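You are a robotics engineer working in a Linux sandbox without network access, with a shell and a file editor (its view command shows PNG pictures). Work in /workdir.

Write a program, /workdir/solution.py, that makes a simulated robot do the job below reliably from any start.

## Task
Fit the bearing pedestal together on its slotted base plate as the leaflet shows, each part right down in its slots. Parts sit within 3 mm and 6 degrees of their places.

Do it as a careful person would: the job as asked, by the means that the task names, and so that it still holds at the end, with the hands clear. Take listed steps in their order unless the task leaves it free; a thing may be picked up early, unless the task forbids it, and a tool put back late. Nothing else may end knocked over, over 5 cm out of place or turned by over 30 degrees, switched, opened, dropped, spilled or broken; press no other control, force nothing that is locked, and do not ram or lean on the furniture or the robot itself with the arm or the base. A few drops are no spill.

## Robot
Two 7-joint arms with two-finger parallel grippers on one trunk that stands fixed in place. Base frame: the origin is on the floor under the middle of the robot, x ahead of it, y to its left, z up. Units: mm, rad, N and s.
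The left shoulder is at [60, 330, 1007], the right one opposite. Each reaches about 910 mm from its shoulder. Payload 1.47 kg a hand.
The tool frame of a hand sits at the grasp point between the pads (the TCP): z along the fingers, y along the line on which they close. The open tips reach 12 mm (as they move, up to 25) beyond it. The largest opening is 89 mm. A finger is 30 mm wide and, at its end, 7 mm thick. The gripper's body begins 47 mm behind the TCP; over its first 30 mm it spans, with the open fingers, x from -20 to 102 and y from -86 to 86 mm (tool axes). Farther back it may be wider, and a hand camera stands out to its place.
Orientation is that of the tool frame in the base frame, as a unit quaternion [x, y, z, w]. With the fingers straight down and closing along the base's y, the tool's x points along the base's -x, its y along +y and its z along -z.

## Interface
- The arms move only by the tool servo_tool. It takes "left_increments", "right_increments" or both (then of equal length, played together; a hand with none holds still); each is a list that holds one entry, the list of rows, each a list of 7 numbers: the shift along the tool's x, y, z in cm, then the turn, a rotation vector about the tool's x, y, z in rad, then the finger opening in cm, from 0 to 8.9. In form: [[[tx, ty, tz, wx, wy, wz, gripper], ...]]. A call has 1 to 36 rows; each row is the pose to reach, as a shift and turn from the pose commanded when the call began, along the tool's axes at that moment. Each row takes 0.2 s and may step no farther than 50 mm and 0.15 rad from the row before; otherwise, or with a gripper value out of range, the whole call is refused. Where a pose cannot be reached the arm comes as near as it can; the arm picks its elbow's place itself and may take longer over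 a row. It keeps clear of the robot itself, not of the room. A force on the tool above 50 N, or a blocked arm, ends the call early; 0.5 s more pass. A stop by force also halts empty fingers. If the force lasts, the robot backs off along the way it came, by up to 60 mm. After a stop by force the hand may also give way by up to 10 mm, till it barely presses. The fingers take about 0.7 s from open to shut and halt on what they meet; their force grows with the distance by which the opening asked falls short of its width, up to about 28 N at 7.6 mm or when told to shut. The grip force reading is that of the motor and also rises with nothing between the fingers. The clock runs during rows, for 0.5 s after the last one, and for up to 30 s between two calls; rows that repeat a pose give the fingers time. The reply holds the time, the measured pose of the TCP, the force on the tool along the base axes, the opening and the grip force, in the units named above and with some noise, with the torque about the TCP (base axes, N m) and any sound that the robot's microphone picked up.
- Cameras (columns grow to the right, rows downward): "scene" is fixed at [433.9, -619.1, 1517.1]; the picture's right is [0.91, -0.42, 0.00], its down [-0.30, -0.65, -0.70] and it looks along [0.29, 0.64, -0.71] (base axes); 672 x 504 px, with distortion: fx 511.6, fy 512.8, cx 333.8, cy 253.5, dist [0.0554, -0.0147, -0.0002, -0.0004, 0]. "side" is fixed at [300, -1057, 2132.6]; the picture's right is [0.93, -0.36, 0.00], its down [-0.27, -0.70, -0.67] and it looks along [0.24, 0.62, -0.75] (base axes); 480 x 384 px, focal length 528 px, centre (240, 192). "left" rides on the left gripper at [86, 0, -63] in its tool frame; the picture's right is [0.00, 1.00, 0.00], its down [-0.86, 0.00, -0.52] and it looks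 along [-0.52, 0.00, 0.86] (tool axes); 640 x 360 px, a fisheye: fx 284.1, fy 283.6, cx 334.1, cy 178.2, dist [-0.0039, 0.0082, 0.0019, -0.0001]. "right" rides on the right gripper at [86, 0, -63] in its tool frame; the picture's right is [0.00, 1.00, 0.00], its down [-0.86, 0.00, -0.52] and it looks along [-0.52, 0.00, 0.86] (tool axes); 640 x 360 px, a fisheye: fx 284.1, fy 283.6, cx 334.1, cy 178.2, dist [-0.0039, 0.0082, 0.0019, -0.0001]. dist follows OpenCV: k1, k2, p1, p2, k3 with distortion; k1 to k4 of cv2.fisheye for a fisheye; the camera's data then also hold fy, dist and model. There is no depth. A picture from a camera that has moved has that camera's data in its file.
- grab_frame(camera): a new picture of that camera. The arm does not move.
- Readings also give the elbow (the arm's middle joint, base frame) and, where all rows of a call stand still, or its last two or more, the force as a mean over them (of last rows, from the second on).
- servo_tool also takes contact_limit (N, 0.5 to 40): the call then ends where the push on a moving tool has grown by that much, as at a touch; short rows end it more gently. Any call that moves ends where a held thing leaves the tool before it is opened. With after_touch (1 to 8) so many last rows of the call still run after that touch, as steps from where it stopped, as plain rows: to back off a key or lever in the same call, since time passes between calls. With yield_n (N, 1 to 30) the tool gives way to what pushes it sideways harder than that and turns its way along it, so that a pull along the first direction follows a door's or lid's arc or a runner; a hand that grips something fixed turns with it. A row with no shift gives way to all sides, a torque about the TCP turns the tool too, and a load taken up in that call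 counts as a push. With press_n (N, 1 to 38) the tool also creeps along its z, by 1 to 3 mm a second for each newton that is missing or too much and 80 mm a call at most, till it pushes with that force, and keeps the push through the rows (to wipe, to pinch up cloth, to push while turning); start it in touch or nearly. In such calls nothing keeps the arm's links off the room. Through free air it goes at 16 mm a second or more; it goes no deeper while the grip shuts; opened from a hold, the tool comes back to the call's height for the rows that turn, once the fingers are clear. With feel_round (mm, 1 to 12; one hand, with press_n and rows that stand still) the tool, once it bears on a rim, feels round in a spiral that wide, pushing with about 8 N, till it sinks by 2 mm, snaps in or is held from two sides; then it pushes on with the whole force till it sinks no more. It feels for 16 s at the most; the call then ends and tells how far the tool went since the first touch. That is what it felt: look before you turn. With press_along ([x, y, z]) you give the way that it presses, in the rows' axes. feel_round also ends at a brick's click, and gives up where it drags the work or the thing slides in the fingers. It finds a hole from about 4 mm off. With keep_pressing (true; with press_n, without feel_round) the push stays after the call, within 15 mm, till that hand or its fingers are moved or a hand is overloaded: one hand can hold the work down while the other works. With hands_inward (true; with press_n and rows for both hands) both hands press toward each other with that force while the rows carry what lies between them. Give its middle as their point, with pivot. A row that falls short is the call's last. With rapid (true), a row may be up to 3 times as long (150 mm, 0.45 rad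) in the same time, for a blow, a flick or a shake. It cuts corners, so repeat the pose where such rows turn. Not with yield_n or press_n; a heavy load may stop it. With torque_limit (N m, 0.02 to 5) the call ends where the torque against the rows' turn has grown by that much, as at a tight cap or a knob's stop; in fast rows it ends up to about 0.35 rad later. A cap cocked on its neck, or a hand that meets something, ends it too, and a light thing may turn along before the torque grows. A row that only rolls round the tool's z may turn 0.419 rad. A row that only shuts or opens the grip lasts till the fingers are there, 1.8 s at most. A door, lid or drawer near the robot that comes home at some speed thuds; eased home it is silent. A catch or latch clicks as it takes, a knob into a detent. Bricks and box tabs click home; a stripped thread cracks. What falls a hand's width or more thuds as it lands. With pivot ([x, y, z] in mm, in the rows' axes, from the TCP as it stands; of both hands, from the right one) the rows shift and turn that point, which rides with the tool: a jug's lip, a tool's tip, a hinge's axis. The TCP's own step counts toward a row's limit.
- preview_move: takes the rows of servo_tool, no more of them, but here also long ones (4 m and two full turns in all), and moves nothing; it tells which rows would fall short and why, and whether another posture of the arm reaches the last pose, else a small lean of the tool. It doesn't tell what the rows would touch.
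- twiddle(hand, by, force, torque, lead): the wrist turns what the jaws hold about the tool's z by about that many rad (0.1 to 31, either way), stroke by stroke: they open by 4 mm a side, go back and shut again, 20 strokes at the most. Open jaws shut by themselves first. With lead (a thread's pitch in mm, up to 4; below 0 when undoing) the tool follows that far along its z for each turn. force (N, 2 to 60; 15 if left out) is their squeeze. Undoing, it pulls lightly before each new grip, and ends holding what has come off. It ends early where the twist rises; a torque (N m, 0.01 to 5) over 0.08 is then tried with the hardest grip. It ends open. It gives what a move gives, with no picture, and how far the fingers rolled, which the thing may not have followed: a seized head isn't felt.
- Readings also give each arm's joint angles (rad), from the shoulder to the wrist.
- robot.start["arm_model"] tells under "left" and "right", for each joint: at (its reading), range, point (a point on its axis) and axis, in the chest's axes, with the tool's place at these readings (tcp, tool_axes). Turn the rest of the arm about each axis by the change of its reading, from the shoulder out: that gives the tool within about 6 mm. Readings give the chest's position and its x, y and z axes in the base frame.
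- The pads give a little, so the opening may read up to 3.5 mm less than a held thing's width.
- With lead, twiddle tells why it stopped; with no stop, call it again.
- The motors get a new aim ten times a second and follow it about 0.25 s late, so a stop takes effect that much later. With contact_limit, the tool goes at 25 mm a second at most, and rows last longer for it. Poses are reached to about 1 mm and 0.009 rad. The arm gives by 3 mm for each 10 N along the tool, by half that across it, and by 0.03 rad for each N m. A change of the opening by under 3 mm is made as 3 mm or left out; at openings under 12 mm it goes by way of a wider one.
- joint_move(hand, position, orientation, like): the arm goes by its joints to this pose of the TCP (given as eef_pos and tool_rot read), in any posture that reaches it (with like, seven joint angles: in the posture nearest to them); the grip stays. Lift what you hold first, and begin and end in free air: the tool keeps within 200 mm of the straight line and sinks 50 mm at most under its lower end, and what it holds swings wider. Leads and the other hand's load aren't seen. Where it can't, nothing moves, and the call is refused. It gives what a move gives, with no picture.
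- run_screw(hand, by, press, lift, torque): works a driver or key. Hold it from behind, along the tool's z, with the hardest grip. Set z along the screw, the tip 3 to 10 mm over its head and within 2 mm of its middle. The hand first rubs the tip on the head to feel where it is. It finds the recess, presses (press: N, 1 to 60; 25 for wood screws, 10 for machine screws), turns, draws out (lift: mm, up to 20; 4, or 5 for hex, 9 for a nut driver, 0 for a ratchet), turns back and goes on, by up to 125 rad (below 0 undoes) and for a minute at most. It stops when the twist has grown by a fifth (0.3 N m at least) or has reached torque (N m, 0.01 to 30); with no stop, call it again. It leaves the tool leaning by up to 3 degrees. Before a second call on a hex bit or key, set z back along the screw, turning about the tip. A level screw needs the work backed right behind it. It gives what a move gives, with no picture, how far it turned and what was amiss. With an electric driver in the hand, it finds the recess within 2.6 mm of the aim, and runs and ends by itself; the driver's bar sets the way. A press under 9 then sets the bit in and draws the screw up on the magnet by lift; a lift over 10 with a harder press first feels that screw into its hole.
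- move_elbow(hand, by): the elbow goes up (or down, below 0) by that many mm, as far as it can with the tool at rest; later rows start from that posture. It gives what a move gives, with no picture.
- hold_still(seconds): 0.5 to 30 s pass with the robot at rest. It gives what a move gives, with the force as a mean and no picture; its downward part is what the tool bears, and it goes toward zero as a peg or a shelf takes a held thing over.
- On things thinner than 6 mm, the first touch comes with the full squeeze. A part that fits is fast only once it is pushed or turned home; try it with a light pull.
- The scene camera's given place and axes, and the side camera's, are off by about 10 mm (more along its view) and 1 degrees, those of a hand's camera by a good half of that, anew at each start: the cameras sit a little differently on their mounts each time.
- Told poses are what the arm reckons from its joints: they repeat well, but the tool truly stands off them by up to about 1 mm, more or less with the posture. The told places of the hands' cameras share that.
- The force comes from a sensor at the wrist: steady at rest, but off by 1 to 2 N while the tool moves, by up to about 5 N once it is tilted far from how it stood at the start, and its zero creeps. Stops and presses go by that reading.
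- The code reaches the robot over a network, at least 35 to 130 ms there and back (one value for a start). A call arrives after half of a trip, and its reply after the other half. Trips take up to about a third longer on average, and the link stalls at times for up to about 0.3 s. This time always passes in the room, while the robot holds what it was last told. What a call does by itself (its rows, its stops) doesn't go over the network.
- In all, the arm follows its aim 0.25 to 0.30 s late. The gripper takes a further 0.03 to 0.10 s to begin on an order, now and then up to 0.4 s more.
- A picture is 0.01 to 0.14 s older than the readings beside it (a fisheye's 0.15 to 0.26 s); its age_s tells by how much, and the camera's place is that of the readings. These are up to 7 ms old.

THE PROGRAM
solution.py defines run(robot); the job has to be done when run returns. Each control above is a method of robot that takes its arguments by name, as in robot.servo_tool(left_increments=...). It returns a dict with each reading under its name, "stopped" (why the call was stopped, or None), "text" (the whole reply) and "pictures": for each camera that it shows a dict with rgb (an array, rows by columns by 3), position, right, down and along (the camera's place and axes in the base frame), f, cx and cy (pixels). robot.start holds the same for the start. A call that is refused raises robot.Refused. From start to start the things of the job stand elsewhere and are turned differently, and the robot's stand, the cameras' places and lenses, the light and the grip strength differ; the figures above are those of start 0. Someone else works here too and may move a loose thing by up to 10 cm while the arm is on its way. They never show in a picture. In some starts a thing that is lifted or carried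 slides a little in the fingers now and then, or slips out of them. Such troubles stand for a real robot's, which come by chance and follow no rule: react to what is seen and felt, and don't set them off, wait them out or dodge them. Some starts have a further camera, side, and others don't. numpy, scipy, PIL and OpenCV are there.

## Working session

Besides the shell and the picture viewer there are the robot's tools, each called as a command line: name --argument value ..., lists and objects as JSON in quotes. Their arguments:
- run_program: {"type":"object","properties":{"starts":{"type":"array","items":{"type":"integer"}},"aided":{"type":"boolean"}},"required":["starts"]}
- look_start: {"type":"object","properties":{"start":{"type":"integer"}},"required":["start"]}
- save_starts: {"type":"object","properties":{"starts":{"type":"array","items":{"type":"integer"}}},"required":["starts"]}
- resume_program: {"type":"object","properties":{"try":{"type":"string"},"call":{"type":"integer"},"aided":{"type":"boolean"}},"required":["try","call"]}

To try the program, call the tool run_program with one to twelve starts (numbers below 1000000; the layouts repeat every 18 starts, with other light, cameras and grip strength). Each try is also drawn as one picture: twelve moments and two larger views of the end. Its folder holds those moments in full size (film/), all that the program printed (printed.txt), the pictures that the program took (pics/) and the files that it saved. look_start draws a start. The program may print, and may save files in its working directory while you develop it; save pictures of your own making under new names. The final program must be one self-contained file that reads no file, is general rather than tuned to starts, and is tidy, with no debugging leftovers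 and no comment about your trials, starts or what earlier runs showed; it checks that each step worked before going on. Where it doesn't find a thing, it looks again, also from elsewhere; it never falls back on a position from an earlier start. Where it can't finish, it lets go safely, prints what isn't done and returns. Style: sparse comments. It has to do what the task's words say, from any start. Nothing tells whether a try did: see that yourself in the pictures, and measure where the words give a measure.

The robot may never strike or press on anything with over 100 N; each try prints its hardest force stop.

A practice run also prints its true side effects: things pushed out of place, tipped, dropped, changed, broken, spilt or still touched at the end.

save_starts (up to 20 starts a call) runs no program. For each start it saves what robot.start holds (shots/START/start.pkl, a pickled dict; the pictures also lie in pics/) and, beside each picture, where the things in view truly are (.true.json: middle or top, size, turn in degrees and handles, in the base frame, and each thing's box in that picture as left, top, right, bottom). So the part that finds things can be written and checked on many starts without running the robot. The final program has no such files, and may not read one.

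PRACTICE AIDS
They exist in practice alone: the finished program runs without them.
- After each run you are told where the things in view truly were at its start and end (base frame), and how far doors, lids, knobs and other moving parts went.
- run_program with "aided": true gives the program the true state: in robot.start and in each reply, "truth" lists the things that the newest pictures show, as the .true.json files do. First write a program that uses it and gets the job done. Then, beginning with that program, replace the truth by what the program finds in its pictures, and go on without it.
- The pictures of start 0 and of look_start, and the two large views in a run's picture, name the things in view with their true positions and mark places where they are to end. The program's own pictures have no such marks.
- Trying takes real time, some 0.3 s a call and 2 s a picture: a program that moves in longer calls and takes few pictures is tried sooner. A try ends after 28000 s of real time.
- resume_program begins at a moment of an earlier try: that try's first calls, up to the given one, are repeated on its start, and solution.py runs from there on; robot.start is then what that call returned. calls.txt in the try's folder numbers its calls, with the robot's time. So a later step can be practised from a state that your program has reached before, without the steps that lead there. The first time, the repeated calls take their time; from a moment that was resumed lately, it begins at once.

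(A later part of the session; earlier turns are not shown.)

```bash
cd /workdir; sed -n 1,705p solution.py
```

```text
import collections
import contextlib
import functools
import itertools

import cv2
import numpy as np
from scipy import ndimage
from scipy.optimize import least_squares
from scipy.spatial import cKDTree
from scipy.spatial.transform import Rotation

X, Y, Z = np.eye(3)
HANDS = ("left", "right")


# ---------------------------------------------------------------- frames

def rot(axis, angle):
    return Rotation.from_rotvec(np.asarray(axis, float) * angle).as_matrix()


def frame(p=(0, 0, 0), R=np.eye(3)):
    T = np.eye(4)
    T[:3, :3], T[:3, 3] = R, p
    return T


def flat(x, y, z, yaw=0.0):
    return frame((x, y, z), rot(Z, yaw))


def inv(T):
    return frame(-T[:3, :3].T @ T[:3, 3], T[:3, :3].T)


def apply(T, points):
    return points @ T[:3, :3].T + T[:3, 3]


def shifted(T, d):
    return frame(T[:3, 3] + d, T[:3, :3])


def twist(v):
    return frame(v[:3], Rotation.from_rotvec(v[3:]).as_matrix())


def untwist(T):
    return np.r_[T[:3, 3], Rotation.from_matrix(T[:3, :3]).as_rotvec()]


def heading(T):
    return np.arctan2(T[1, 0], T[0, 0])


def unit(v):
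    return v / (np.linalg.norm(v, axis=-1, keepdims=True) + 1e-12)


def square(R):
    u, _, vt = np.linalg.svd(R)
    return u @ vt


def levelled(T):
    return flat(*T[:3, 3], heading(T))


def apart(A, B, arm=60.0):
    """How far two poses differ, with a turn counted at this arm's length."""
    way = untwist(inv(A) @ B)
    return np.hypot(np.linalg.norm(way[:3]), arm * np.linalg.norm(way[3:]))


def pointing(azimuth, lean=0.0):
    """Fingers down with the camera behind them as seen along the azimuth, then leaned that way."""
    return rot(Z, azimuth) @ rot(Y, -lean) @ np.diag([-1.0, 1.0, -1.0])


# ---------------------------------------------------------------- shapes

def rect(x, y, dx, dy):
    return np.array([x, y]) + np.array([(-1, -1), (1, -1), (1, 1), (-1, 1)]) * [dx / 2, dy / 2]


def arc(x, y, r, n=24, start=0.0, end=None):
    a = np.linspace(start, 2 * np.pi if end is None else end, n, endpoint=end is not None)
    return np.c_[x + r * np.cos(a), y + r * np.sin(a)]


def mirrored(half):
    return np.array(list(half) + [(-x, y) for x, y in reversed(half)], float)


def moved_edges(rows, T):
    return np.c_[apply(T, rows[:, :3]), (rows[:, 3:12].reshape(-1, 3, 3) @ T[:3, :3].T).reshape(-1, 9), rows[:, 12]]


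UPRIGHT = frame(R=rot(X, np.pi / 2))


class Prism:
    """An outline with holes, drawn out along its z from low to high; place sets it in its shape."""

    def __init__(self, outline, low, high, holes=(), place=np.eye(4)):
        self.low, self.high, self.place = low, high, place
        self.loops = []
        for i, loop in enumerate([outline, *holes]):
            loop = np.asarray(loop, float)
            turning = cv2.contourArea(loop.astype(np.float32), True)
            self.loops.append(loop if (turning > 0) == (i == 0) else loop[::-1])
        self.corner = self.loops[0].min(0) - 30
        size = np.ceil((self.loops[0].max(0) + 30 - self.corner) * 4).astype(int)
        solid = np.zeros(size[::-1], np.uint8)
        cv2.fillPoly(solid, [np.round((k - self.corner) * 64).astype(np.int32) for k in self.loops], 1, shift=4)
        outside = cv2.distanceTransform(1 - solid, cv2.DIST_L2, 5)
        inside = cv2.distanceTransform(solid, cv2.DIST_L2, 5)
        self.field = (outside - inside + solid) / 4
        self.box = np.r_[self.loops[0].min(0), low], np.r_[self.loops[0].max(0), high]

    def distance(self, p):
        size = np.array(self.field.shape[::-1]) - 1
        cell = (p[..., :2] - self.corner) * 4
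        kept = np.clip(cell, 0, size)
        i = (kept + 0.5).astype(int)
        across = self.field[i[..., 1], i[..., 0]] + np.abs(cell - kept).max(-1) / 4
        along = np.maximum(self.low - p[..., 2], p[..., 2] - self.high)
        return np.where((across > 0) & (along > 0), np.hypot(across, along), np.maximum(across, along))

    def hides(self, p, eye):
        d = eye - p
        d[np.abs(d) < 1e-6] = 1e-6
        a, b = (self.box[0] - p) / d, (self.box[1] - p) / d
        enter, leave = np.maximum(np.minimum(a, b).max(1), 0), np.minimum(np.maximum(a, b).min(1), 1)
        hit = leave > enter
        if hit.any():
            t = enter[hit, None] + (leave - enter)[hit, None] * np.linspace(0.01, 0.99, 20) ** 2
            hit[hit] = (self.distance(p[hit, None] + t[..., None] * d[hit, None]) < -0.05).any(1)
        return hit

    def faces(self):
        xy = np.argwhere(self.field[::20, ::20] < 0)[:, ::-1] * 5 + self.corner
        return apply(self.place, np.array([(x, y, z) for x, y in xy for z in (self.low, self.high)]))

    def edges(self, step):
        """Rows of point, tangent, the two face normals and whether it only shows as an outline."""
        rows = []
        for loop in self.loops:
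            ends = np.roll(loop, -1, 0)
            tangents = np.c_[unit(ends - loop), np.zeros(len(loop))]
            normals = np.cross(tangents, Z)
            for a, b, t, n, before in zip(loop, ends, tangents, normals, np.roll(normals, 1, 0)):
                count = max(1, int(np.linalg.norm(b - a) / step + 0.4))
                for s in (np.arange(count) + 0.5) / count:
                    rows.append([*(a + s * (b - a)), self.high, *t, *Z, *n, 0])
                    rows.append([*(a + s * (b - a)), self.low, *t, *-Z, *n, 0])
                count = max(1, int((self.high - self.low) / step + 0.4))
                for s in (np.arange(count) + 0.5) / count:
                    rows.append([*a, self.low + s * (self.high - self.low), *Z, *n, *before, n @ before > 0.9])
        return moved_edges(np.array(rows, float), self.place)


class Shape:
    def __init__(self, *prisms, step=3.0):
        self.prisms = prisms
        self.edges = np.vstack([p.edges(step) for p in prisms])
        self.points = self.edges[:, :3]
        self.middle, self.half = (self.points.max(0) + self.points.min(0)) / 2, np.ptp(self.points, axis=0) / 2

    def skin(self):
        return np.vstack([self.points, *(p.faces() for p in self.prisms)])

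    def distance(self, points):
        return np.min([p.distance(apply(inv(p.place), points)) for p in self.prisms], 0)

    def hides(self, points, eye):
        return np.any([p.hides(apply(inv(p.place), points), apply(inv(p.place), eye)) for p in self.prisms], 0)


class Group:
    """Shapes that stand at fixed places in one frame."""

    def __init__(self, members):
        self.members = members
        self.edges = np.vstack([moved_edges(shape.edges, at) for shape, at in members])
        self.points = self.edges[:, :3]

    def hides(self, points, eye):
        return np.any([shape.hides(apply(inv(at), points), apply(inv(at), eye)) for shape, at in self.members], 0)


# ---------------------------------------------------------------- the parts, their boards and the gripper

def plate(outline, holes=()):
    return Shape(Prism(outline, -2.5, 2.5, holes, UPRIGHT), step=2.5)


def tab(x, length):
    return [(x - length / 2, 0), (x - length / 2, -7), (x + length / 2, -7), (x + length / 2, 0)]


def fourfold(make):
    return [make(a, b) for a in (1, -1) for b in (1, -1)]


BASE = Shape(Prism(rect(0, 0, 260, 160), -8, 0, [
    rect(116, 0, 5.6, 24.6), rect(-116, 0, 5.6, 24.6),
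    *fourfold(lambda a, b: rect(47 * a, 19 * b, 24.6, 5.6)),
    *fourfold(lambda a, b: rect(24 * a, 40 * b, 5.6, 18.6)),
    *fourfold(lambda a, b: rect(70 * a, 46 * b, 5.6, 18.6)),
    *fourfold(lambda a, b: arc(108 * a, 58 * b, 6.6, 16))]), step=4)
WEB = plate(mirrored([*tab(47, 24), (90, 0), (90, 60), (72.9, 60), (72.9, 29.7), (67.1, 29.7), (67.1, 60),
                      (56, 60), (56, 67), (38, 67), (38, 60)]))
RIB = plate(mirrored([(16.1, 0), (16.1, 30.3), (21.9, 30.3), (21.9, 0), *tab(46, 18), (65, 0), (65, 14), (29, 60)]))
GUSSET = plate([(-18, 0), *tab(0, 18), (25, 0), (25, 12), (-8, 50), (-18, 50)])
LUG = plate([(-22, 0), *tab(0, 24), (22, 0), *arc(0, 30, 22, 17, 0, np.pi)], [arc(0, 31, 8.5, 16)])
TOP = Shape(Prism(rect(0, 0, 156, 58), -8, 0, [
    arc(47, 0, 8.4, 20), arc(-47, 0, 8.4, 20), *fourfold(lambda a, b: rect(47 * a, 19 * b, 18.8, 5.8))]))
BOSS = Shape(Prism(arc(0, 0, 13), 0, 18, [arc(0, 0, 5, 16)]), Prism(arc(0, 0, 8, 16), -5.6, 0),
             Prism(arc(0, 0, 6.6, 12), -7, -5.6))
LARGE_BOARD = Shape(Prism(rect(0, 0, 230, 170), -18, 0, [arc(30, -52, 8.5, 16), arc(85, -52, 8.5, 16)]), step=5)
SMALL_BOARD = Shape(Prism(rect(0, 0, 230, 150), -18, 0), step=5)
REST = Shape(Prism(rect(66, 0, 16, 70), -16, 0), Prism(rect(-66, 0, 16, 70), -16, 0), Prism(rect(0, 0, 116, 16), -16, -7))
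REST_OUTLINE = mirrored([(58, -8), (58, -35), (74, -35), (74, 35), (58, 35), (58, 8)])
LEAFLET = Shape(Prism([(0, 0), (130, 0), (130, 265)], -210, 210, place=UPRIGHT), step=12)

NOMINAL_MOUNT = frame((86.1, 0, -63.4), rot(Y, -0.5437) @ rot(Z, np.pi / 2))


def tip_depth(opening):
    return np.interp(opening, [0, 12, 26, 40, 58, 70, 89], [23.6, 24.3, 24.4, 23.3, 20.6, 17.6, 11.6])


def finger_boxes(opening):
    tip, inner = tip_depth(opening), opening / 2
    right = [((-15, inner, tip - 39), (15, inner + 7, tip)),
             ((-8, inner + 7, tip - 39), (8, inner + 14, tip - 9)),
             ((-14, inner + 1, tip - 52), (14, inner + 22, tip - 39)),
             ((-13, inner - 5, -47), (13, inner + 46, tip - 52))]
    flip = np.array([1, -1, 1])
    boxes = [(np.array(a, float), np.array(b, float)) for a, b in right]
    boxes += [(a * flip, b * flip) for a, b in boxes]
    return [(np.minimum(a, b), np.maximum(a, b)) for a, b in boxes]


@functools.cache
def fingers(opening):
    return Shape(*(Prism(rect(*(low + high)[:2] / 2, *(high - low)[:2]), low[2], high[2]) for low, high in finger_boxes(opening)))


@functools.cache
def gripper(opening):
    """Points on the gripper's skin, and the room that each should keep."""
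    body = [((-22, -52, -77), (32, 52, -47)), ((-38, -52, -170), (38, 52, -77)), ((-57, -30, -120), (-30, 30, -82)),
            ((32, -22, -110), (73, 22, -72)), ((73, -22, -98), (110, 22, -62)), ((-50, -50, -300), (50, 50, -170))]
    boxes = [(box, 5, 0.6) for box in finger_boxes(opening)] + [(box, 15, 7.0) for box in body]
    points, margins = [], []
    for (low, high), step, margin in boxes:
        axes = [np.linspace(a, b, int(np.ceil((b - a) / step)) + 1) for a, b in zip(low, high)]
        grid = np.stack(np.meshgrid(*axes, indexing="ij"), -1).reshape(-1, 3)
        points.append(grid[((grid == low) | (grid == high)).any(1)])
        margins.append(np.full(len(points[-1]), margin))
    return np.vstack(points), np.concatenate(margins)


# A grasp's pose is that of the tool in the frame of the part.
Grasp = collections.namedtuple("Grasp", "pose width opening cost")


def grasp_at(tip, R, width, opening, cost):
    return Grasp(frame(tip - tip_depth(width) * R[:, 2], R), width, opening, cost)


def from_above(lows, offsets, leans, width, opening, yaws=(0, 180)):
    """Grasps by the height of the fingers' lowest corner, an offset, a lean in the pads' plane and a turn."""
    grasps = []
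    leans = np.radians(sorted({sign * lean for lean in leans for sign in (1, -1)}))
    for low, x, lean, yaw in itertools.product(lows, offsets, leans, np.radians(yaws)):
        cos = np.cos(lean)
        upright, lying = 15 * (cos - np.cos(2 * lean)), 10.5 - 15 * abs(cos)
        for ahead in [upright] * int(cos > 0.4) + [lying] * int(cos < 0.8):
            tip = rot(Z, yaw) @ [np.sign(lean) * ahead, 0, low + 15 * abs(np.sin(lean))] + x * X
            cost = 0.6 * lows.index(low) + abs(x) / 12 + 3 * abs(lean) + (ahead != upright)
            grasps.append(grasp_at(tip, pointing(yaw, lean), width, opening, cost))
    return grasps


def from_all_sides(prism):
    """Grasps of a plate, however it lies: by its faces, and across its edges."""
    solid = np.argwhere(prism.field < 0)[::40, ::-1] / 4 + prism.corner
    centre, loop = solid.mean(0), prism.loops[0]
    sides = np.roll(loop, -1, 0) - loop
    rim = np.vstack([np.linspace(a, a + side, 2 + int(np.linalg.norm(side))) for a, side in zip(loop, sides)])
    middle, thickness = np.r_[centre, (prism.low + prism.high) / 2], prism.high - prism.low
    normals = {round(np.degrees(np.arctan2(y, x)) + turn) % 360 for x, y in sides if np.hypot(x, y) > 20 for turn in (90, 270)}
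    grasps = {}

    def add(tip, R, width, opening, cost):
        grasps.setdefault((*tip.round(), *R.round(2).flat, opening), grasp_at(tip, R, width, opening, cost))

    for angle, offset in itertools.product(np.radians(sorted({*range(0, 360, 15), *normals})), (0, 8, -8, 16, -16, 28, -28, 50, -50)):
        along, across = rot(Z, angle)[:, :2].T
        side, ahead = ((rim - centre) @ np.c_[across[:2], along[:2]]).T
        strip = np.abs(side - offset) < 15
        if np.sum(np.abs(side - offset) < 5) < 2:
            continue
        near, far = ahead[strip].min(), ahead[strip].max()
        for depth, flip in itertools.product((28, 16), (1, -1)):
            tip = middle + offset * across + (near + depth) * along
            if prism.distance(tip - 7 * along) < -1.5:
                cost = 2 + abs(offset) / 15 + (28 - depth) / 10 + max(0, -near - depth) / 40
                add(tip, np.c_[flip * np.cross(Z, along), flip * Z, along], thickness, thickness + 11, cost)
        one, other = side[strip & (ahead < near + 0.4)], side[strip & (ahead > far - 0.4)]
        first, last = max(one.min(), other.min()), min(one.max(), other.max())
        widths = [np.ptp(ahead[np.abs(side - offset) < half]) for half in (12, 18)]
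        if far - near > 78 or last - first < -2 or max(np.ptp(one), np.ptp(other)) < 7 or np.ptp(widths) > 0.5 or abs(offset) > 30:
            continue
        contact, width = (first + last) / 2, round(far - near)
        for face, lean, short, play in itertools.product((1, -1), np.radians(range(-80, 81, 20)), (-5, 0.9, 2.2), (8, 4)):
            R = rot(along, lean) @ np.c_[face * np.cross(Z, along), along, -face * Z]
            corner = -15 * np.sign(R[2, 0] * face) * R[:, 0] if lean else np.zeros(3)
            tip = middle + (contact if lean else offset) * across + (near + far) / 2 * along - corner
            cost = 4 + abs(contact) / 15 + min(2, 4 * abs(lean)) * (short > 0) + max(0, short) + max(0, 12 - last + first) / 12 - play / 4
            add(tip + face * (short - thickness / 2) * Z, R, width, width + play, cost)
    return [g._replace(pose=prism.place @ g.pose) for g in grasps.values()]


class Kind:
    """One step of the leaflet: a sort of part, its places on the base plate, and the ways to hold it."""

    def __init__(self, name, shape, places, grasps, turns=2, entry=7, aside=0):
        self.name, self.shape, self.places, self.grasps, self.entry, self.aside = name, shape, places, grasps, entry, aside
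        self.turns = [flat(0, 0, 0, 2 * np.pi * i / turns) for i in range(turns)]
        self.plain = min(grasps, key=lambda g: g.cost).pose
        self.racked = shape not in (TOP, BOSS)

< truncated lines 340-443 >
...sum(1), (sight * e[:, 9:12]).sum(1)
        e = e[(np.maximum(one, two) > 0) & ((e[:, 12] == 0) | (one * two < 0))]
        e = e[self.shows(apply(pose, e[:, :3]))]
        lifted = e[:, :3] + 0.4 * (e[:, 6:9] + e[:, 9:12])
        seen = ~shape.hides(lifted, eye)
        lifted = apply(pose, lifted)
        for other, at in others:
            if seen.any():
                seen[seen] = ~other.hides(apply(inv(at), lifted[seen]), apply(inv(at), self.pose[:3, 3]))
        e = e[seen]
        uv = self.project(apply(pose, e[:, :3]))
        along = self.project(apply(pose, e[:, :3] + e[:, 3:6])) - uv
        long = np.linalg.norm(along, axis=1) * np.linalg.norm(e[:, :3] - eye, axis=1) > 0.15 * self.picture["f"]
        return e[long, :3], uv[long], unit(along[long, ::-1] * [1, -1])

    def crossings(self, uv, normal, reach):
        """Offsets along the normals at which the picture has an edge, and each edge's contrast."""
        s = np.arange(-reach - 1, reach + 1.1, 0.5)
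        line = uv[:, None] + s[:, None] * normal[:, None]
        side = (normal[:, ::-1] * [1, -1])[:, None]
        linear = cv2.LUT(self.image, np.linspace(0, 1, 256, dtype=np.float32) ** 2.2)
        profile = sum(cv2.remap(linear, np.float32(line + k * side), None, cv2.INTER_CUBIC) for k in (-1, 0, 1)) / 3
        slope = np.linalg.norm(profile[:, 2:] - profile[:, :-2], axis=2)
        a, b, c = slope[:, :-2], slope[:, 1:-1], slope[:, 2:]
        contrast = b / (np.linalg.norm(profile[:, 2:-2], axis=2) + 0.01) ** 0.55
        offset = s[2:-2] + 0.25 * (a - c) / np.minimum(a - 2 * b + c, -1e-9)
        peak = (b >= a) & (b > c) & (contrast > 0.02)
        return np.where(peak, offset, 99.0), np.where(peak, contrast, 0.0)

    def slopes(self, points, pose):
        """How the pixels move with a small twist of the pose."""
        steps = np.r_[0.1, 0.1, 0.1, 1e-3, 1e-3, 1e-3]
        uv = self.project(apply(pose, points))
        return np.stack([(self.project(apply(pose @ twist(d), points)) - uv) / s
                         for d, s in zip(np.diag(steps), steps)], -1)


class Fit:
    """A pose, the share of the shape's visible edge points that lie on edges there, and how many are visible."""

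    def __init__(self, pose, share=0.0, count=0):
        self.pose, self.share, self.count = pose, share, count
        self.merit = (share - 0.25) * np.sqrt(count)
        self.sure = share > 0.62 and count > 110

    def beats(self, other):
        return self.share > max(other.share + 0.1, 0.53) and self.merit > other.merit


def agreement(shape, pose, views, others=(), explained=None):
    """explained holds, for each view, the edges that count neither way."""
    hits = []
    for view in views:
        _, uv, normal = view.trace(shape, pose, others)
        where = direction(*normal.T), *np.round(uv[:, ::-1]).astype(int).T
        hit = view.outlines[where] < 1.2
        hits.extend(hit[~(hit & explained[view][where])] if explained else hit)
    return Fit(pose, np.mean(hits), len(hits)) if len(hits) >= 12 else Fit(pose)


def search(shape, pose, views, spans, others=(), cell=1.5, keep=1):
    """The poses on a grid of twists (half widths in spans) whose edges lie best on the pictures' edges."""
    arms = [np.linalg.norm(np.cross(shape.points, axis), axis=1).max() for axis in (X, Y, Z)]
    steps = cell * np.r_[1, 1, 1, 1.4 / np.array(arms)]
    axes = [np.arange(-round(w / s), round(w / s) + 1) * s for w, s in zip(spans, steps)]
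    grid = np.stack(np.meshgrid(*axes, indexing="ij"), -1).reshape(-1, 6)
    turns = Rotation.from_rotvec(grid[:, 3:]).as_matrix()
    score, total = np.zeros(len(grid)), 0
    for view in views:
        points, _, normal = view.trace(shape, pose, others)
        if len(points) < 8:
            continue
        some = np.random.default_rng(0).permutation(len(points))[:120]
        points, normal = points[some], normal[some]
        way = direction(*normal.T)
        blur = max(1.2, 0.7 * cell * view.picture["f"] / np.linalg.norm(view.pose[:3, 3] - pose[:3, 3]))
        for part in np.array_split(np.arange(len(grid)), 1 + len(grid) // 2000):
            uv = view.project(apply(pose, points @ turns[part].transpose(0, 2, 1) + grid[part, None, :3]))
            i = np.clip(uv + 0.5, 0, [view.width - 1, view.height - 1]).astype(int)
            gap = view.outlines[way, i[..., 1], i[..., 0]].astype(np.float32)
            score[part] += np.exp(-0.5 * (gap / blur) ** 2).sum(1)
        total += len(points)
    score -= 1e-4 * max(total, 1) * np.linalg.norm(grid / steps, axis=1)
    block = score.reshape([len(a) for a in axes])
    peaks = np.flatnonzero(block == ndimage.maximum_filter(block, 3))
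    return [pose @ twist(grid[i]) for i in peaks[np.argsort(-score[peaks])[:keep]]]


def fit(shape, pose, views, slack, others=(), reaches=(4, 2.5, 1.5), prior=None):
    """Draws the shape's edges onto the pictures' edges; slack is how far each twist from the prior may go."""
    prior = pose if prior is None else prior
    stiffness = np.diag(1 / np.square(slack))
    for reach in reaches:
        rows = []
        for view in views:
            points, uv, normal = view.trace(shape, pose, others)
            if len(points):
                rows.append((np.einsum("ni,nij->nj", normal, view.slopes(points, pose)), *view.crossings(uv, normal, reach)))
        if sum(len(r[0]) for r in rows) < 12:
            return Fit(pose)
        J, offsets, contrast = (np.concatenate(r) for r in zip(*rows))
        trust = contrast / (contrast + 0.08)
        away, d, n = untwist(inv(prior) @ pose), np.zeros(6), np.arange(len(J))
        for width in np.geomspace(reach * 0.6, max(0.3, reach * 0.2), 8):
            miss = offsets - (J @ d)[:, None]
            weights = trust / (1 + (miss / width) ** 2) ** 2
            best = weights.argmax(1)
            miss, w = miss[n, best], weights[n, best]
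            weight = J.T @ (J * w[:, None])
            d += np.linalg.solve(weight + stiffness, J.T @ (w * miss) - stiffness @ (away + d))
        pose = pose @ twist(d)
    return agreement(shape, pose, views, others)


CELL = 2.5
GRID = np.stack(np.meshgrid(np.arange(300, 1100, CELL), np.arange(-720, 800, CELL), indexing="ij"), -1)


def cells(xy):
    return np.clip(np.round((xy - GRID[0, 0]) / CELL).astype(np.int32), 0, np.array(GRID.shape[:2]) - 1)


class Chart:
    """The table from above, put together from several views."""
    MARGIN = 100
    BARE, WOOD, STEEL = 8, 9, 10

    def __init__(self, views, table):
        self.views, self.table, self.levels = views, table, {}

    def level(self, height):
        """At this height above the table: eight layers of edges by their direction, and the three colours."""
        if height not in self.levels:
            points = np.dstack([GRID, np.full(GRID.shape[:2], self.table + height)])
            total, seen = 0.0, 1e-3
            for view in self.views:
                sight, uv = view.pose[:3, 3] - points, view.project(points)
                weight = np.float32(view.clear(uv) * sight[..., 2] ** 4 * 1e5 / (sight ** 2).sum(-1) ** 3)
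                weight = cv2.erode(weight, np.ones((3, 3), np.uint8))
                edges = np.exp(-0.5 * (np.float32(edge_gaps(lookup(view.image, uv))) / 1.2) ** 2)
                total = total + np.r_[edges, lookup(view.stuff, uv).transpose(2, 0, 1)] * weight
                seen = seen + weight
            self.levels[height] = total / seen
        return self.levels[height]

    def outline(self):
        _, labels = cv2.connectedComponents(cv2.erode(np.uint8(self.level(0)[self.BARE] > 0.6), np.ones((5, 5), np.uint8)))
        large = np.flatnonzero(np.bincount(labels.ravel())[1:] > 0.02 * labels.size) + 1
        return cv2.convexHull(np.float32(GRID[np.isin(labels, large)]))[:, 0]

    def match(self, loops, height, filling, yaws, keep):
        """Poses at this height at which the closed outlines lie on edges and the first one holds the filling."""
        edges = Prism(loops[0], 0, 1, loops[1:]).edges(4.0)
        edges = edges[edges[:, 8] > 0.5]
        edges = edges[np.linspace(0, len(edges) - 1, min(len(edges), 120)).astype(int)]
        inner = np.array([p for p in np.random.default_rng(0).uniform(loops[0].min(0), loops[0].max(0), (80, 2))
                          if cv2.pointPolygonTest(np.float32(loops[0]), tuple(p), False) > 0])[:30]
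        layers = np.pad(np.float32([*self.level(height)[:8], filling]), [(0, 0), (self.MARGIN,) * 2, (self.MARGIN,) * 2])
        rows, columns = filling.shape
        best, turn = np.zeros((2, rows, columns), np.float32)

        def mean(channels, points):
            total = np.zeros((rows, columns), np.float32)
            for k, (i, j) in zip(channels, np.round(points / CELL).astype(int) + self.MARGIN):
                total += layers[k, i:i + rows, j:j + columns]
            return total / len(points)

        for yaw in yaws:
            R = rot(Z, yaw)[:2, :2]
            normals = edges[:, 9:11] @ R.T
            score = mean(direction(normals[:, 1], normals[:, 0]), edges[:, :2] @ R.T) * mean([8] * len(inner), inner @ R.T) ** 2
            turn[score > best] = yaw
            best = np.maximum(best, score)
        peaks = np.argwhere((best == ndimage.maximum_filter(best, 9)) & (best > 0.03))
        peaks = peaks[np.argsort(-best[tuple(peaks.T)])[:keep]]
        return [flat(*GRID[i, j], self.table + height, turn[i, j]) for i, j in peaks]


class Traces:
    """The places above the table at which several views agree on edges of steel that no known thing accounts for."""
    LAYERS = 46

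    def __init__(self, views, scene):
        self.corner, self.explained = np.r_[GRID[0, 0], scene.table + CELL], {}
        inside = scene.on_table(GRID) > 5
        total, seen = np.zeros((2, *inside.shape, self.LAYERS), np.float32)
        for view in views:
            layers = self.strange(view, scene)
            for k in range(self.LAYERS):
                points = np.c_[GRID[inside], np.full(inside.sum(), self.corner[2] + k * CELL)]
                i = np.clip(view.project(points) + 0.5, 0, [view.width - 1, view.height - 1]).astype(int)
                weight = 1 / (1 + (((points - view.pose[:3, 3]) ** 2).sum(1) / 450 ** 2) ** 2)
                strange, telling = layers[i[:, 1], i[:, 0]].T * weight
                total[inside, k] += strange
                seen[inside, k] += telling
        self.field = (total / (seen + 0.7)) ** 3
        voxels = np.argwhere(self.field > 0.03)
        self.field[tuple(voxels[scene.gap(self.corner + voxels * CELL, scene.known()) < 1].T)] = 0

    def strange(self, view, scene):
        """Two layers: how near each pixel is to such an edge, and whether the view can tell."""
        edges, known = view.outlines == 0, np.zeros(view.outlines.shape, np.uint8)
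        telling = np.zeros(view.mask.shape, np.uint8)
        rim = np.linspace(scene.outline, np.roll(scene.outline, -1, 0), 40, axis=1).reshape(-1, 2)
        cv2.fillPoly(telling, [view.project(np.c_[rim, np.full(len(rim), scene.table)]).round().astype(np.int32)], 1)
        telling = cv2.erode(telling, np.ones((11, 11), np.uint8))
        for thing in scene.known():
            _, uv, normal = view.trace(thing.shape, thing.pose, scene.around(thing))
            for p, n in zip(uv, normal):
                a, b = (np.round(p + s * n[::-1] * [1, -1]).astype(int).tolist() for s in (3, -3))
                cv2.line(known[direction(*n)], a, b, 1, 4)
            if thing.kind is None:
                corners = view.project(apply(thing.pose, thing.shape.points)).round().astype(np.int32)
                cv2.fillConvexPoly(telling, cv2.convexHull(corners), int(thing is not scene.leaflet))
        telling &= view.mask == 2
        self.explained[view] = (known | np.roll(known, 1, 0) | np.roll(known, -1, 0) | 1 - telling) > 0
        steel = ndimage.binary_dilation(ndimage.binary_opening(view.stuff[..., 2]), iterations=2)
        strange = edges.any(0) & ~(edges & (known > 0)).any(0) & steel & (telling > 0)
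        gaps = cv2.distanceTransform(np.uint8(~strange), cv2.DIST_L2, 3).clip(0, 30)
        return np.dstack([np.exp(-0.5 * (gaps / 1.4) ** 2) * telling, telling])

    def score(self, field, points, R, p):
        scores = []
        for some in np.array_split(np.arange(len(p)), 1 + len(p) // 5000):
            i = ((points @ R[some].transpose(0, 2, 1) + p[some, None] - self.corner) / CELL + 0.5).astype(np.int32)
            sunk, i = i[..., 2] < -1, np.clip(i, 0, np.array(field.shape) - 1)
            scores.append((field[i[..., 0], i[..., 1], i[..., 2]] - sunk).mean(1))
        return np.concatenate(scores)

    def hunt(self, shape, keep=14, seeds=300000):
        """Poses, however tilted, that lay a plate's rim on the traces: drawn through three of them, then climbed."""
        rng, axes, size = np.random.default_rng(0), shape.prisms[0].place[:3, :3], np.linalg.norm(shape.half)
        rim = rng.permutation(shape.points[np.abs(shape.edges[:, 3:6] @ axes[:, 2]) < 0.5])[:80] - shape.middle
        strongest = np.argpartition(self.field.ravel(), -3000)[-3000:]
        cloud = self.corner + np.transpose(np.unravel_index(strongest, self.field.shape)) * CELL
        near = cKDTree(cloud).query_ball_point(cloud, size)
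        counts, near = np.array([len(n) for n in near]), np.concatenate(near)
        first = rng.integers(len(cloud), size=seeds)
        a, b = (cloud[near[np.cumsum(counts)[first] - 1 - rng.integers(counts[first])]] - cloud[first]
                + rng.normal(0, 0.5, (seeds, 3)) for _ in range(2))
        normal = unit(np.cross(a, b))
        along = unit(np.cross(normal, rng.normal(size=(seeds, 3))))
        R = np.stack([along, np.cross(normal, along), normal], 2) @ axes.T
        p = cloud[first] - (R @ rim[rng.integers(len(rim), size=seeds), :, None])[..., 0]
        soft = ndimage.gaussian_filter(ndimage.maximum_filter(self.field, 3), 1.0)
        arms = np.linalg.norm(shape.half * (1 - np.eye(3)), axis=1) / 1.3
        for field, count, scales in ((soft, 2500, np.geomspace(5, 2, 75)), (self.field, 1000, np.geomspace(2.5, 0.6, 150))):
            best = np.argsort(-self.score(field, rim[:40], R, p))[:count]
            R, p = R[best], p[best]
            values = self.score(field, rim, R, p)
            for scale in scales:
                step = rng.normal(0, scale, (count, 6)) * (rng.random((count, 6)) < 0.5)
                turned, moved = R @ Rotation.from_rotvec(step[:, 3:] / arms).as_matrix(), p + (R @ step[:, :3, None])[..., 0]
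                tried = self.score(field, rim, turned, moved)
                better = tried > values
                R[better], p[better], values[better] = turned[better], moved[better], tried[better]
        found = []
        for i in np.argsort(-values):
            if len(found) < keep and all(apart(frame(p[i], R[i]), other, size) > 12 for other in found):
                found.append(frame(p[i], R[i]))
        return [pose @ frame(-shape.middle) for pose in found]
```

```bash
cd /workdir; sed -n 706,1190p solution.py
```

```text
# ---------------------------------------------------------------- the things on the table

FLAT_SLACK = [10, 10, 1.5, 0.004, 0.004, 0.05]
FREE_SLACK = [10, 10, 10, 0.3, 0.3, 0.2]
SLOT_SLACK = [0.1, 0.1, 0.05, 0.003, 0.001, 0.003]
EDGE_ON_SLACK = [0.05, 0.5, 0.05, 0.01, 0.001, 0.005]
HALF_TURN = flat(0, 0, 0, np.pi)
LYING = frame(R=rot(Y, QUARTER)) @ frame(-5.5 * Z)
OVERTURNED = frame(R=rot(X, np.pi))


class Thing:
    """at is its pose in the frame of its holder (a board, the base plate or a hand), or else on the table."""

    def __init__(self, name, shape, at=None, holder=None, kind=None):
        self.name, self.shape, self.at, self.holder, self.kind = name, shape, at, holder, kind

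    @property
    def pose(self):
        return self.at if self.holder is None else self.holder.pose @ self.at

    @property
    def least_share(self):
        """How much of its edges has to show for it to count as seen."""
        return 0.38 if self.kind is BOSSES else 0.47

    def put(self, pose, holder=None):
        self.at, self.holder = pose if holder is None else inv(holder.pose) @ pose, holder


class Scene:
    def __init__(self):
        def part(kind, at=None, holder=None):
            return Thing(kind.name, kind.shape, at, holder, kind)

        self.table, self.outline = 740.0, None
        self.base, self.top, self.bosses = Thing("base plate", BASE), part(TOPS), [part(BOSSES), part(BOSSES)]
        self.large, self.small = Thing("large board", LARGE_BOARD), Thing("small board", SMALL_BOARD)
        self.rest, self.leaflet = Thing("plate rest", REST), Thing("leaflet", LEAFLET)
        self.things = [
            self.leaflet, self.base, self.large, self.small, self.top, self.rest, *self.bosses,
            *(part(WEBS, flat(0, y, 0), self.large) for y in (58, 8)),
            *(part(LUGS, flat(x, -52, 0, QUARTER), self.large) for x in (-80, -30)),
            *(part(RIBS, flat(x, 0, 0, QUARTER), self.small) for x in (-92, -40)),
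            *(part(GUSSETS, flat(x, 40 * s, 0, s * QUARTER), self.small) for x in (20, 80) for s in (1, -1))]

    def parts(self, holder):
        return [t for t in self.things if t.holder is holder]

    def whole(self, thing):
        return Group([(thing.shape, np.eye(4)), *((part.shape, part.at) for part in self.parts(thing))])

    def known(self, *but):
        """The things whose place is known, but for these and what they hold."""
        return [t for t in self.things if t not in but and t.holder not in but
                and t.at is not None and (t.holder is None or t.holder.pose is not None)]

    def around(self, *but):
        return [(t.shape, t.pose) for t in self.known(*but)]

    def loose(self):
        return [t for t in self.known() if t.kind and t.holder is None]

    def fallen(self, kind):
        """The loose parts of this kind, but for those that are meant to wait on the table."""
        off_base = self.vacancy([(BASE, self.base.pose)])
        return [t for t in self.loose() if t.kind is kind and (kind.racked or off_base(apply(t.pose, t.shape.points)[:, :2]).min() < 10)]

    def sits(self, part, place):
        return part.holder is self.base and np.linalg.norm(part.at[:3, 3] - place[:3, 3]) < 2.5

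    def waiting(self, kind):
        return [t for t in self.things if t.kind is kind and not any(self.sits(t, p) for p in kind.places)]

    def open_places(self, kind):
        return [p for p in kind.places if not any(self.sits(t, p) for t in self.things)]

    def gap(self, points, things):
        """How far each point is from the table and these things."""
        gaps = points[..., 2] - self.table
        for thing in things:
            local = apply(inv(thing.pose), points)
            near = (np.abs(local - thing.shape.middle) < thing.shape.half + 15).all(-1)
            if near.any():
                gaps[near] = np.minimum(gaps[near], thing.shape.distance(local[near]))
        return gaps

    def relief(self, placed):
        """How high these shapes stand above the table at each cell."""
        heights = np.zeros(GRID.shape[:2], np.float32)
        solids = [apply(pose @ p.place, np.array([(*xy, z) for xy in p.loops[0] for z in (p.low, p.high)]))
                  for shape, pose in placed for p in shape.prisms]
        for points in sorted(solids, key=lambda p: p[:, 2].max()):
            cv2.fillConvexPoly(heights, cv2.convexHull(cells(points[:, :2])[:, ::-1].copy()), points[:, 2].max() - self.table)
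        return heights

    def vacancy(self, placed):
        """A function that tells how far places are from these shapes, as seen from above."""
        gaps = cv2.distanceTransform(np.uint8(self.relief(placed) == 0), cv2.DIST_L2, 5) * CELL
        return lambda xy: gaps[tuple(np.moveaxis(cells(xy), -1, 0))]

    def on_table(self, xy):
        """How far inside the table's rim these places are."""
        inward = unit(np.roll(self.outline, -1, 0) - self.outline) @ [[0, 1], [-1, 0]]
        return (xy @ inward.T - (self.outline * inward).sum(1)).min(-1)

    def match(self, thing, pose, views, spans, slack, cell=1.5):
        shape, others, fits = self.whole(thing), self.around(thing), []
        for start in search(shape, pose, views, spans, others, cell, keep=3):
            fits.append(fit(shape, start, views, slack, others))
            if not 0.3 < fits[0].share < 0.66:
                break
        return max(fits, key=lambda f: f.share)

    def best_views(self, views, pose, count):
        """The nearest views of this place, all by one hand."""
        def remoteness(view):
            sight = view.pose[:3, 3] - pose[:3, 3]
            return np.linalg.norm(sight) / unit(sight)[2]

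        corners = pose[:3, 3] + np.c_[rect(0, 0, 24, 24), np.zeros(4)]
        views = sorted((v for v in views if v.shows(corners).all()), key=remoteness)
        by_hand = [[v for v in views if v.hand is hand] for hand in dict.fromkeys(v.hand for v in views)]
        return max(by_hand, key=lambda some: sum(1 / remoteness(v) for v in some[:3]), default=[])[:count]

    def confirm(self, part, views):
        """False where the views tell that the part is not where it was; on a board it may lean in its slots."""
        seen = fit(part.shape, part.pose, views, SLOT_SLACK, self.around(part), reaches=(1.5,))
        if part.holder in (self.large, self.small):
            leaning = self.match(part, part.pose, views, [0, 0, 0, 0.25, 0, 0], [0.1, 1, 0.3, 0.1, 0.002, 0.002])
            if leaning.beats(seen):
                seen = leaning
                part.put(seen.pose, part.holder)
        return seen.share > 0.42 or seen.count < 50

    def proud(self, part, views):
        """The pose of a fitted part where views from all sides show that it is not right down."""
        down = fit(part.shape, part.pose, views, SLOT_SLACK, self.around(part), reaches=(1.5,))
        up = self.match(part, shifted(part.pose, 4.5 * Z), views, [0, 0, 4.5, 0.1, 0.1, 0], [0.5, 0.5, 5, 0.1, 0.1, 0.01])
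        rise = (apply(up.pose, part.shape.points) - apply(part.pose, part.shape.points))[:, 2].max()
        return up.pose if up.beats(down) and up.count > 50 and rise > 2.5 else None

    def guesses(self, thing, chart):
        half, loops = np.radians(np.arange(0, 180, 2.5)), thing.shape.prisms[0].loops
        inside = self.on_table(GRID) > -40
        if thing is not self.leaflet and self.leaflet.at is not None:
            x, y = ((GRID - self.leaflet.at[:2, 3]) @ self.leaflet.at[:2, :2]).transpose(2, 0, 1)
            inside &= (x < -4) | (np.abs(y) > 215 + 0.5 * x)

        def match(outlines, height, colour, yaws, keep, allowed=True, anyway=0):
            return chart.match(outlines, height, chart.level(height)[colour] * inside * allowed + anyway, yaws, keep)

        if thing is self.leaflet:
            return match([rect(10, 0, 20, 420)], 0, Chart.STEEL, np.radians(np.arange(-45, 46, 1.5)), 6)
        if thing is self.base:
            return [pose @ turn for pose in match(loops, 8, Chart.STEEL, half, 3) for turn in (np.eye(4), HALF_TURN)
                    if turn is not HALF_TURN or self.parts(thing)]
        if thing in (self.large, self.small):
            return [shifted(pose, Z) @ turn for pose in match(loops[:1], 17, Chart.WOOD, half, 3) for turn in (np.eye(4), HALF_TURN)]
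        if thing is self.top:
            return [pose for height in (8, 17, 25, 81) for pose in match(loops, height, Chart.STEEL, half, 2)]
        relief = self.relief(self.around(thing))
        if thing is self.rest:
            under_top = self.relief([(t.shape, t.pose) for t in self.known() if t is self.top]) > 0
            return [shifted(pose, -Z) for pose in match([REST_OUTLINE], 17, Chart.WOOD, half, 4, relief == 0, 0.7 * under_top)]
        found = []
        for ground, lower, upper in ((0, 17, 25), (8, 17, 33), (18, 33, 43), (76, 94, 101)):
            free = ndimage.binary_erosion(np.abs(relief - ground) < 3)
            if free.any():
                found += [shifted(pose, -18 * Z) for pose in match(loops, upper, Chart.STEEL, [0.0], 4, free)]
                for pose in match(loops[:1], lower, Chart.STEEL, [0.0], 2, free):
                    found.append(flat(*pose[:2, 3], self.table + ground + 18) @ OVERTURNED)
                    found += [flat(*pose[:2, 3], self.table + ground + 13, yaw) @ LYING for yaw in 2 * half[::9]]
        return found

    def settle(self, thing, pose, views, span):
        """Fits the thing to the views, starting within span of this pose."""
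        if thing.kind is None:
            return self.match(thing, pose, views, [span, span, 0, 0, 0, 0.05], FLAT_SLACK, 2.0)
        if thing.kind is TOPS:
            return self.match(thing, pose, views, [span, span, 5, 0.42, 0.18, 0.05], FREE_SLACK, 2.5)
        if thing.kind is not BOSSES and all(view.sees_edge_on(thing.shape, pose) for view in views):
            return self.match(thing, pose, views, [0, 3, 0, 0, 0, 0], EDGE_ON_SLACK)
        if thing.kind is not BOSSES:
            return self.match(thing, pose, views, [span, 2.5, span, 0, 0.05, 0], FREE_SLACK, 2.5)
        if abs(pose[2, 2]) > 0.5:
            return self.match(thing, pose, views, [span, span, 0, 0, 0, 0], [5, 5, 1, 0.02, 0.02, 0.01])
        return self.match(thing, pose, views, [0, span, span, 0.4, 0, 0], [1, 5, 5, 0.3, 0.02, 0.01])

    def candidates(self, thing, chart, hint=None):
        """The places all over the chart at which the thing may be, the likeliest first."""
        guesses = self.guesses(thing, chart) if thing.kind in (None, TOPS, BOSSES) else []
        fits = [self.settle(thing, pose, self.best_views(chart.views, pose, 3), 5 if thing.kind else 10) for pose in guesses]
        fits = [f for f in fits if thing.kind is None or self.rests(thing, f.pose, f.sure)]
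        if thing.kind and not any(f.sure for f in fits):
            traces, others = Traces(chart.views, self), self.around(thing)
            poses, fits = [f.pose for f in fits] + traces.hunt(thing.shape) + [hint] * (hint is not None), []
            for pose in poses:
                views = self.best_views(chart.views, pose, 4)
                pose = fit(thing.shape, pose, views, FREE_SLACK, others).pose
                if self.rests(thing, pose):
                    fits.append(agreement(thing.shape, pose, views, others, traces.explained))
        return sorted((f for f in fits if f.share > 0.3), key=lambda f: -f.merit)

    def rests(self, part, pose, borne=False):
        """Whether the part has room at this pose, and is borne so that it would stay there."""
        points = apply(pose, part.shape.skin)
        gaps = self.gap(points, self.known(part))
        contacts = np.float32(points[gaps < 4, :2] - apply(pose, part.shape.middle)[:2])
        borne = borne or len(contacts) and cv2.pointPolygonTest(cv2.convexHull(contacts), (0, 0), True) > -12
        return borne and np.mean(gaps < -1.5) < 0.2

    def adopt(self, thing, pose):
        """Takes the thing to be at this pose; a part that stands in a place on the base plate counts as fitted."""
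        if thing.kind is TOPS and pose[2, 2] < 0:
            pose = pose @ frame(-8 * Z) @ OVERTURNED
        if thing.kind is BOSSES and abs(pose[2, 2]) < 0.98:
            pose = pose @ flat(0, 0, 0, np.arctan2(pose[2, 1], pose[2, 0]))
        thing.put(pose)
        for place in self.open_places(thing.kind) if thing.kind and self.base.at is not None else ():
            goal = self.base.pose @ place
            if min(apart(goal @ turn, pose, 0 if thing.kind is BOSSES else 30) for turn in thing.kind.turns) < 2.2:
                thing.at, thing.holder = place, self.base


# ---------------------------------------------------------------- the arms

CLEAR, TRAVEL = 848.0, 890.0


class Trouble(Exception):
    """A step did not work."""


class Refusal(Trouble):
    """The robot found no way to make a move."""


def viewpoint(target, distance, azimuth, elevation):
    R = pointing(azimuth, np.radians(58.85 - elevation))
    return frame(target - R @ apply(NOMINAL_MOUNT, distance * Z), R)


def backed(pose, distance):
    """The tool's pose moved upward in the plane of its pads."""
    return shifted(pose, distance * unit(Z - pose[2, 1] * pose[:3, 1]))


class Chain:
    def __init__(self, start, name):
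        model, origin, axes = start["arm_model"][name], np.array(start["chest position"]), np.array(start["chest axes"])
        self.at = np.array(model["at"])
        self.low, self.high = np.array(model["range"]).T
        self.points, self.axes = np.array(model["point"]) @ axes + origin, unit(np.array(model["axis"]) @ axes)
        self.tool = frame(np.array(model["tcp"]) @ axes + origin, square((np.array(model["tool_axes"]) @ axes).T))
        self.sense = np.sign(self.axes[0, 2])

    def forward(self, q):
        R, t = np.tile(np.eye(3), (len(q), 1, 1)), np.zeros((len(q), 3))
        points, axes = [], []
        for point, axis, angle in zip(self.points, self.axes, (q - self.at).T[..., None, None]):
            points.append(R @ point + t)
            axes.append(R @ axis)
            K = np.cross(np.eye(3), axis)
            R = R + np.sin(angle) * (R @ K) + (1 - np.cos(angle)) * (R @ (K @ K))
            t = points[-1] - R @ point
        T = np.tile(np.eye(4), (len(q), 1, 1))
        T[:, :3, :3], T[:, :3, 3] = R, t
        return T @ self.tool, np.stack(points, 1), np.stack(axes, 1)

    def refine(self, poses, q, rounds=25):
        for _ in range(rounds):
            T, points, axes = self.forward(q)
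            D = poses[:, :3, :3] @ T[:, :3, :3].transpose(0, 2, 1)
            turn = Rotation.from_quat(np.c_[D[:, 2, 1] - D[:, 1, 2], D[:, 0, 2] - D[:, 2, 0], D[:, 1, 0] - D[:, 0, 1],
                                            1.000001 + np.trace(D, axis1=1, axis2=2)]).as_rotvec()
            error = np.c_[(poses[:, :3, 3] - T[:, :3, 3]) / 300, turn]
            J = np.concatenate([np.cross(axes, T[:, None, :3, 3] - points) / 300, axes], 2)
            step = (J @ np.linalg.solve(J.transpose(0, 2, 1) @ J + 1e-3 * np.eye(6), error[..., None]))[..., 0]
            q = q + step / np.maximum(1, np.abs(step).max(1, keepdims=True) / 0.5)
            q[:, 6] = (q[:, 6] + np.pi) % (2 * np.pi) - np.pi
            q[:, 3] = np.maximum(q[:, 3], 0.6)
        return q, np.linalg.norm(error, axis=1) * 300

    def strain(self, q):
        room = np.minimum(q - self.low, self.high - q).min(1)
        cost = (0.5 * q[:, 2] ** 2 + 0.1 * q[:, 4] ** 2 + 8 * np.maximum(0, 1.1 - q[:, 3]) ** 2
                + 12 * np.maximum(0, 0.45 - room) ** 2 + 2 * np.maximum(0, 0.4 - q[:, 5]) ** 2)
        return np.where((room > 0.1) & (np.abs(q[:, 2]) < 1.3), cost, np.inf)

    def room(self, poses):
        """How far within the arm's reach these poses lie."""
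        out = poses[..., :3, 3] - 247 * poses[..., :3, 2] - self.points[0]
        along = (out * poses[..., :3, 2]).sum(-1)
        return 644 - np.hypot(along, np.sqrt(np.abs((out ** 2).sum(-1) - along ** 2)) - 76)

    def solve(self, poses):
        """An elbow-up posture for each pose, and its strain: infinite where the pose is out of reach."""
        poses = np.reshape(poses, (-1, 4, 4))
        q, cost = np.zeros((len(poses), 7)), np.full(len(poses), np.inf)
        out = poses[:, :3, 3] - 247 * poses[:, :3, 2] - self.points[0]
        near, bearing = self.room(poses) > -5, np.arctan2(out[:, 1], out[:, 0])
        for swing in (0.0, 0.45, -0.45, 0.9, -0.9):
            todo = np.flatnonzero(near & (cost > 0.5 * swing ** 2 + 0.1))
            if len(todo):
                seeds = np.tile([0, 0.5, swing, 1.5, 0, 1.0, 0], (len(todo), 1))
                seeds[:, 0] = self.sense * bearing[todo] - 0.7 * swing
                seeds[:, 6] = np.arctan2(poses[todo, 1, 0], poses[todo, 0, 0]) - bearing[todo]
                seeds[:, 6] *= -self.sense
                found, error = self.refine(poses[todo], seeds)
                strain = np.where(error < 0.3, self.strain(found), np.inf)
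                better = strain < cost[todo]
                q[todo[better]], cost[todo[better]] = found[better], strain[better]
        return q, cost


class Hand:
    def __init__(self, job, name):
        self.job, self.name = job, name
        self.chain = Chain(job.robot.start, name)
        self.side = 1 if name == "left" else -1
        self.mount = NOMINAL_MOUNT
        self.aim, self.order, self.grasp, self.balks = self.pose, 89.0, None, 0

    def read(self, key):
        return np.array(self.job.reply[f"{self.name}_{key}"], float)

    @property
    def pose(self):
        return frame(self.read("eef_pos"), Rotation.from_quat(self.read("tool_rot")).as_matrix())

    @property
    def opening(self):
        return float(self.read("grip_width"))

    @property
    def load(self):
        return next(iter(self.job.scene.parts(self)), None)

    @property
    def hold(self):
        """The grasp as the load sits now."""
        return self.grasp._replace(pose=inv(self.load.at))

    @property
    def other(self):
        return self.job.hands[self.job.hands[0] is self]

    @property
    def home(self):
        place = (580, 480 * self.side, 960) if self.load else (380, 540 * self.side, 1030)
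        return frame(place, pointing(-0.3 * self.side))

    def uses(self, grasps):
        return any(grasp is self.grasp for grasp in grasps)

    def follow(self, poses, opening=None, **options):
        """One servo call through these poses; tells why it stopped early, if it did."""
        self.order = self.order if opening is None else float(opening)
        rows = [[*(untwist(inv(self.aim) @ p) / [10, 10, 10, 1, 1, 1]).tolist(), self.order / 10] for p in poses]
        stopped = self.job.call("servo_tool", **{f"{self.name}_increments": [rows]}, **options)
        line = unit(poses[-1][:3, 3] - self.aim[:3, 3])
        if stopped and "on the row's line" in stopped:
            self.aim = frame(self.aim[:3, 3] + line * (line @ (self.pose - self.aim)[:3, 3]), poses[-1][:3, :3])
        else:
            self.aim = self.pose if stopped or "press_n" in options or apart(self.pose, poses[-1]) > 15 else poses[-1]
        return stopped

    def slide(self, *poses, opening=None, step=30.0, **options):
        rows = [self.aim]
        for pose in poses:
            start, way = rows[-1], untwist(inv(rows[-1]) @ pose)
            count = np.ceil(max(np.linalg.norm(way[:3]) / step, np.linalg.norm(way[3:]) / 0.12))
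            count = int(np.clip(count, 1, 35 // len(poses)))
            rows += [start @ twist(way * (i + 1) / count) for i in range(count)]
        return self.follow(rows[1:] + rows[-1:], opening, **options)

    def grip(self, opening):
        self.follow([self.aim] * 4, opening)

    def push(self, pose, force, step=2):
        """Moves toward the pose till something bears the push, twice over; tells whether something did."""
        return all(self.slide(pose, step=step, contact_limit=limit) for limit in (force, force + 2))

    def feel(self):
        self.follow([self.aim] * 2, press_n=10, feel_round=3, press_along=(-self.aim[2, :3]).tolist())

    def caught(self):
        """Whether the plate in the fingers, lifted off what bears it, is held from both sides."""
        start, across, forces = shifted(self.pose, 1.5 * Z), self.aim[:3, 1], []
        for way in (3.5, -3.5):
            self.follow([start, shifted(start, way / 2 * across)] + [shifted(start, way * across)] * 4)
            forces.append(self.read("wrist_force") @ across)
        self.follow([start] * 3)
        rest = self.read("wrist_force") @ across
        return forces[1] - forces[0] > 3.2 and forces[0] + 0.7 < rest < forces[1] - 0.7

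    @property
    def bulk(self):
        """Points of the gripper and its load."""
        points = gripper(26)[0]
        return np.vstack([points, apply(self.load.at, self.load.shape.points)]) if self.load else points

    def raised(self, pose, height):
        """The pose lifted till all of the gripper and its load is above this height."""
        return shifted(pose, Z * max(0.0, height - apply(pose, self.bulk)[:, 2].min()))

    def overhead(self, pose):
        """The pose at travelling height, drawn toward the shoulder as far as reach demands, and a posture for it."""
        high = self.raised(pose, TRAVEL)
        inward = unit((self.chain.points[0] - high[:3, 3]) * [1, 1, 0])
        drawn = np.arange(0, 160, 10)
        poses = np.array([shifted(high, inward * d) for d in drawn])
        postures, strain = self.chain.solve(poses)
        if not np.isfinite(strain.min()):
            raise Trouble(f"the {self.name} arm can't get there")
        best = np.argmin(strain + 0.02 * drawn)
        return poses[best], postures[best]

    def leap(self, pose, posture):
        stopped = self.job.call("joint_move", hand=self.name, position=pose[:3, 3].tolist(), like=posture.tolist(),
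                                orientation=Rotation.from_matrix(pose[:3, :3]).as_quat().tolist())
        self.aim = self.pose if stopped else pose
        if stopped:
            raise Trouble(f"the {self.name} arm was stopped on its way")

    def swing(self, pose, posture, splits=2):
        """Goes by the joints, in stages where the direct way would stray or dip, or is refused."""
        path = self.chain.forward(np.linspace(self.read("joint angles"), posture, 21))[0]
        ends = np.linspace(path[0], path[-1], 21)[:, :3, 3]
        bulk = self.bulk[::5] @ path[:, :3, :3].transpose(0, 2, 1) + path[:, None, :3, 3]
        lowest, farthest = bulk[..., 2].min(1), bulk[..., 0].max(1)
        wide = (np.linalg.norm(path[:, :3, 3] - ends, axis=1).max() > 130 or path[:, 2, 3].min() < ends[:, 2].min() - 35
                or lowest.min() < min(CLEAR + 10, lowest[0] - 5) or farthest.max() > max(820, *farthest[::20] + 30))
        halfway = self.raised(frame(ends[10], path[10, :3, :3]), TRAVEL + 20)
        found, error = self.chain.refine(halfway[None], (self.read("joint angles") + posture)[None] / 2)
        if not splits or error[0] > 1 or (found < self.chain.low).any() or (found > self.chain.high).any():
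            return self.leap(pose, posture)
        if not wide:
            with contextlib.suppress(Refusal):
                return self.leap(pose, posture)
        self.swing(halfway, found[0], splits - 1)
        self.swing(pose, posture, splits - 1)

    def jump(self, pose, posture):
        self.rise()
        try:
            self.swing(pose, posture)
        except Refusal:
            self.swing(*self.overhead(self.home))
            self.swing(pose, posture)

    def rise(self):
        if self.raised(self.aim, TRAVEL)[2, 3] > self.aim[2, 3] + 3:
            self.slide(self.raised(self.aim, CLEAR), self.overhead(self.aim)[0])

    def travel(self, pose, opening=None):
        """Goes over everything to this pose; among the things, only as far as nothing is touched."""
        clear = self.raised(pose, CLEAR)
        if apart(clear, self.raised(self.aim, CLEAR), 100) > 20:
            self.job.make_way(self)
            self.jump(*self.overhead(pose))
        near = clear if self.aim[2, 3] > clear[2, 3] - 3 else self.aim
        if apart(self.aim, near) > 0.5 or opening not in (None, self.order):
            self.slide(near, opening=opening)
        if apart(self.aim, pose) > 0.5 and self.push(pose, 6, step=10):
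            raise Trouble(f"the {self.name} hand met something")

    def retire(self):
        self.travel(self.home)

    def look(self):
        self.job.call("hold_still", seconds=0.5)
        if apart(self.aim, self.pose) > 2:
            self.aim = self.pose
        picture = self.job.robot.grab_frame(camera=self.name)["pictures"][self.name]
        return View(picture, self.read("eef_pos"), self.opening, self)

    def look_from(self, pose):
        self.travel(pose, 89)
        return self.look()


# ---------------------------------------------------------------- planning
```

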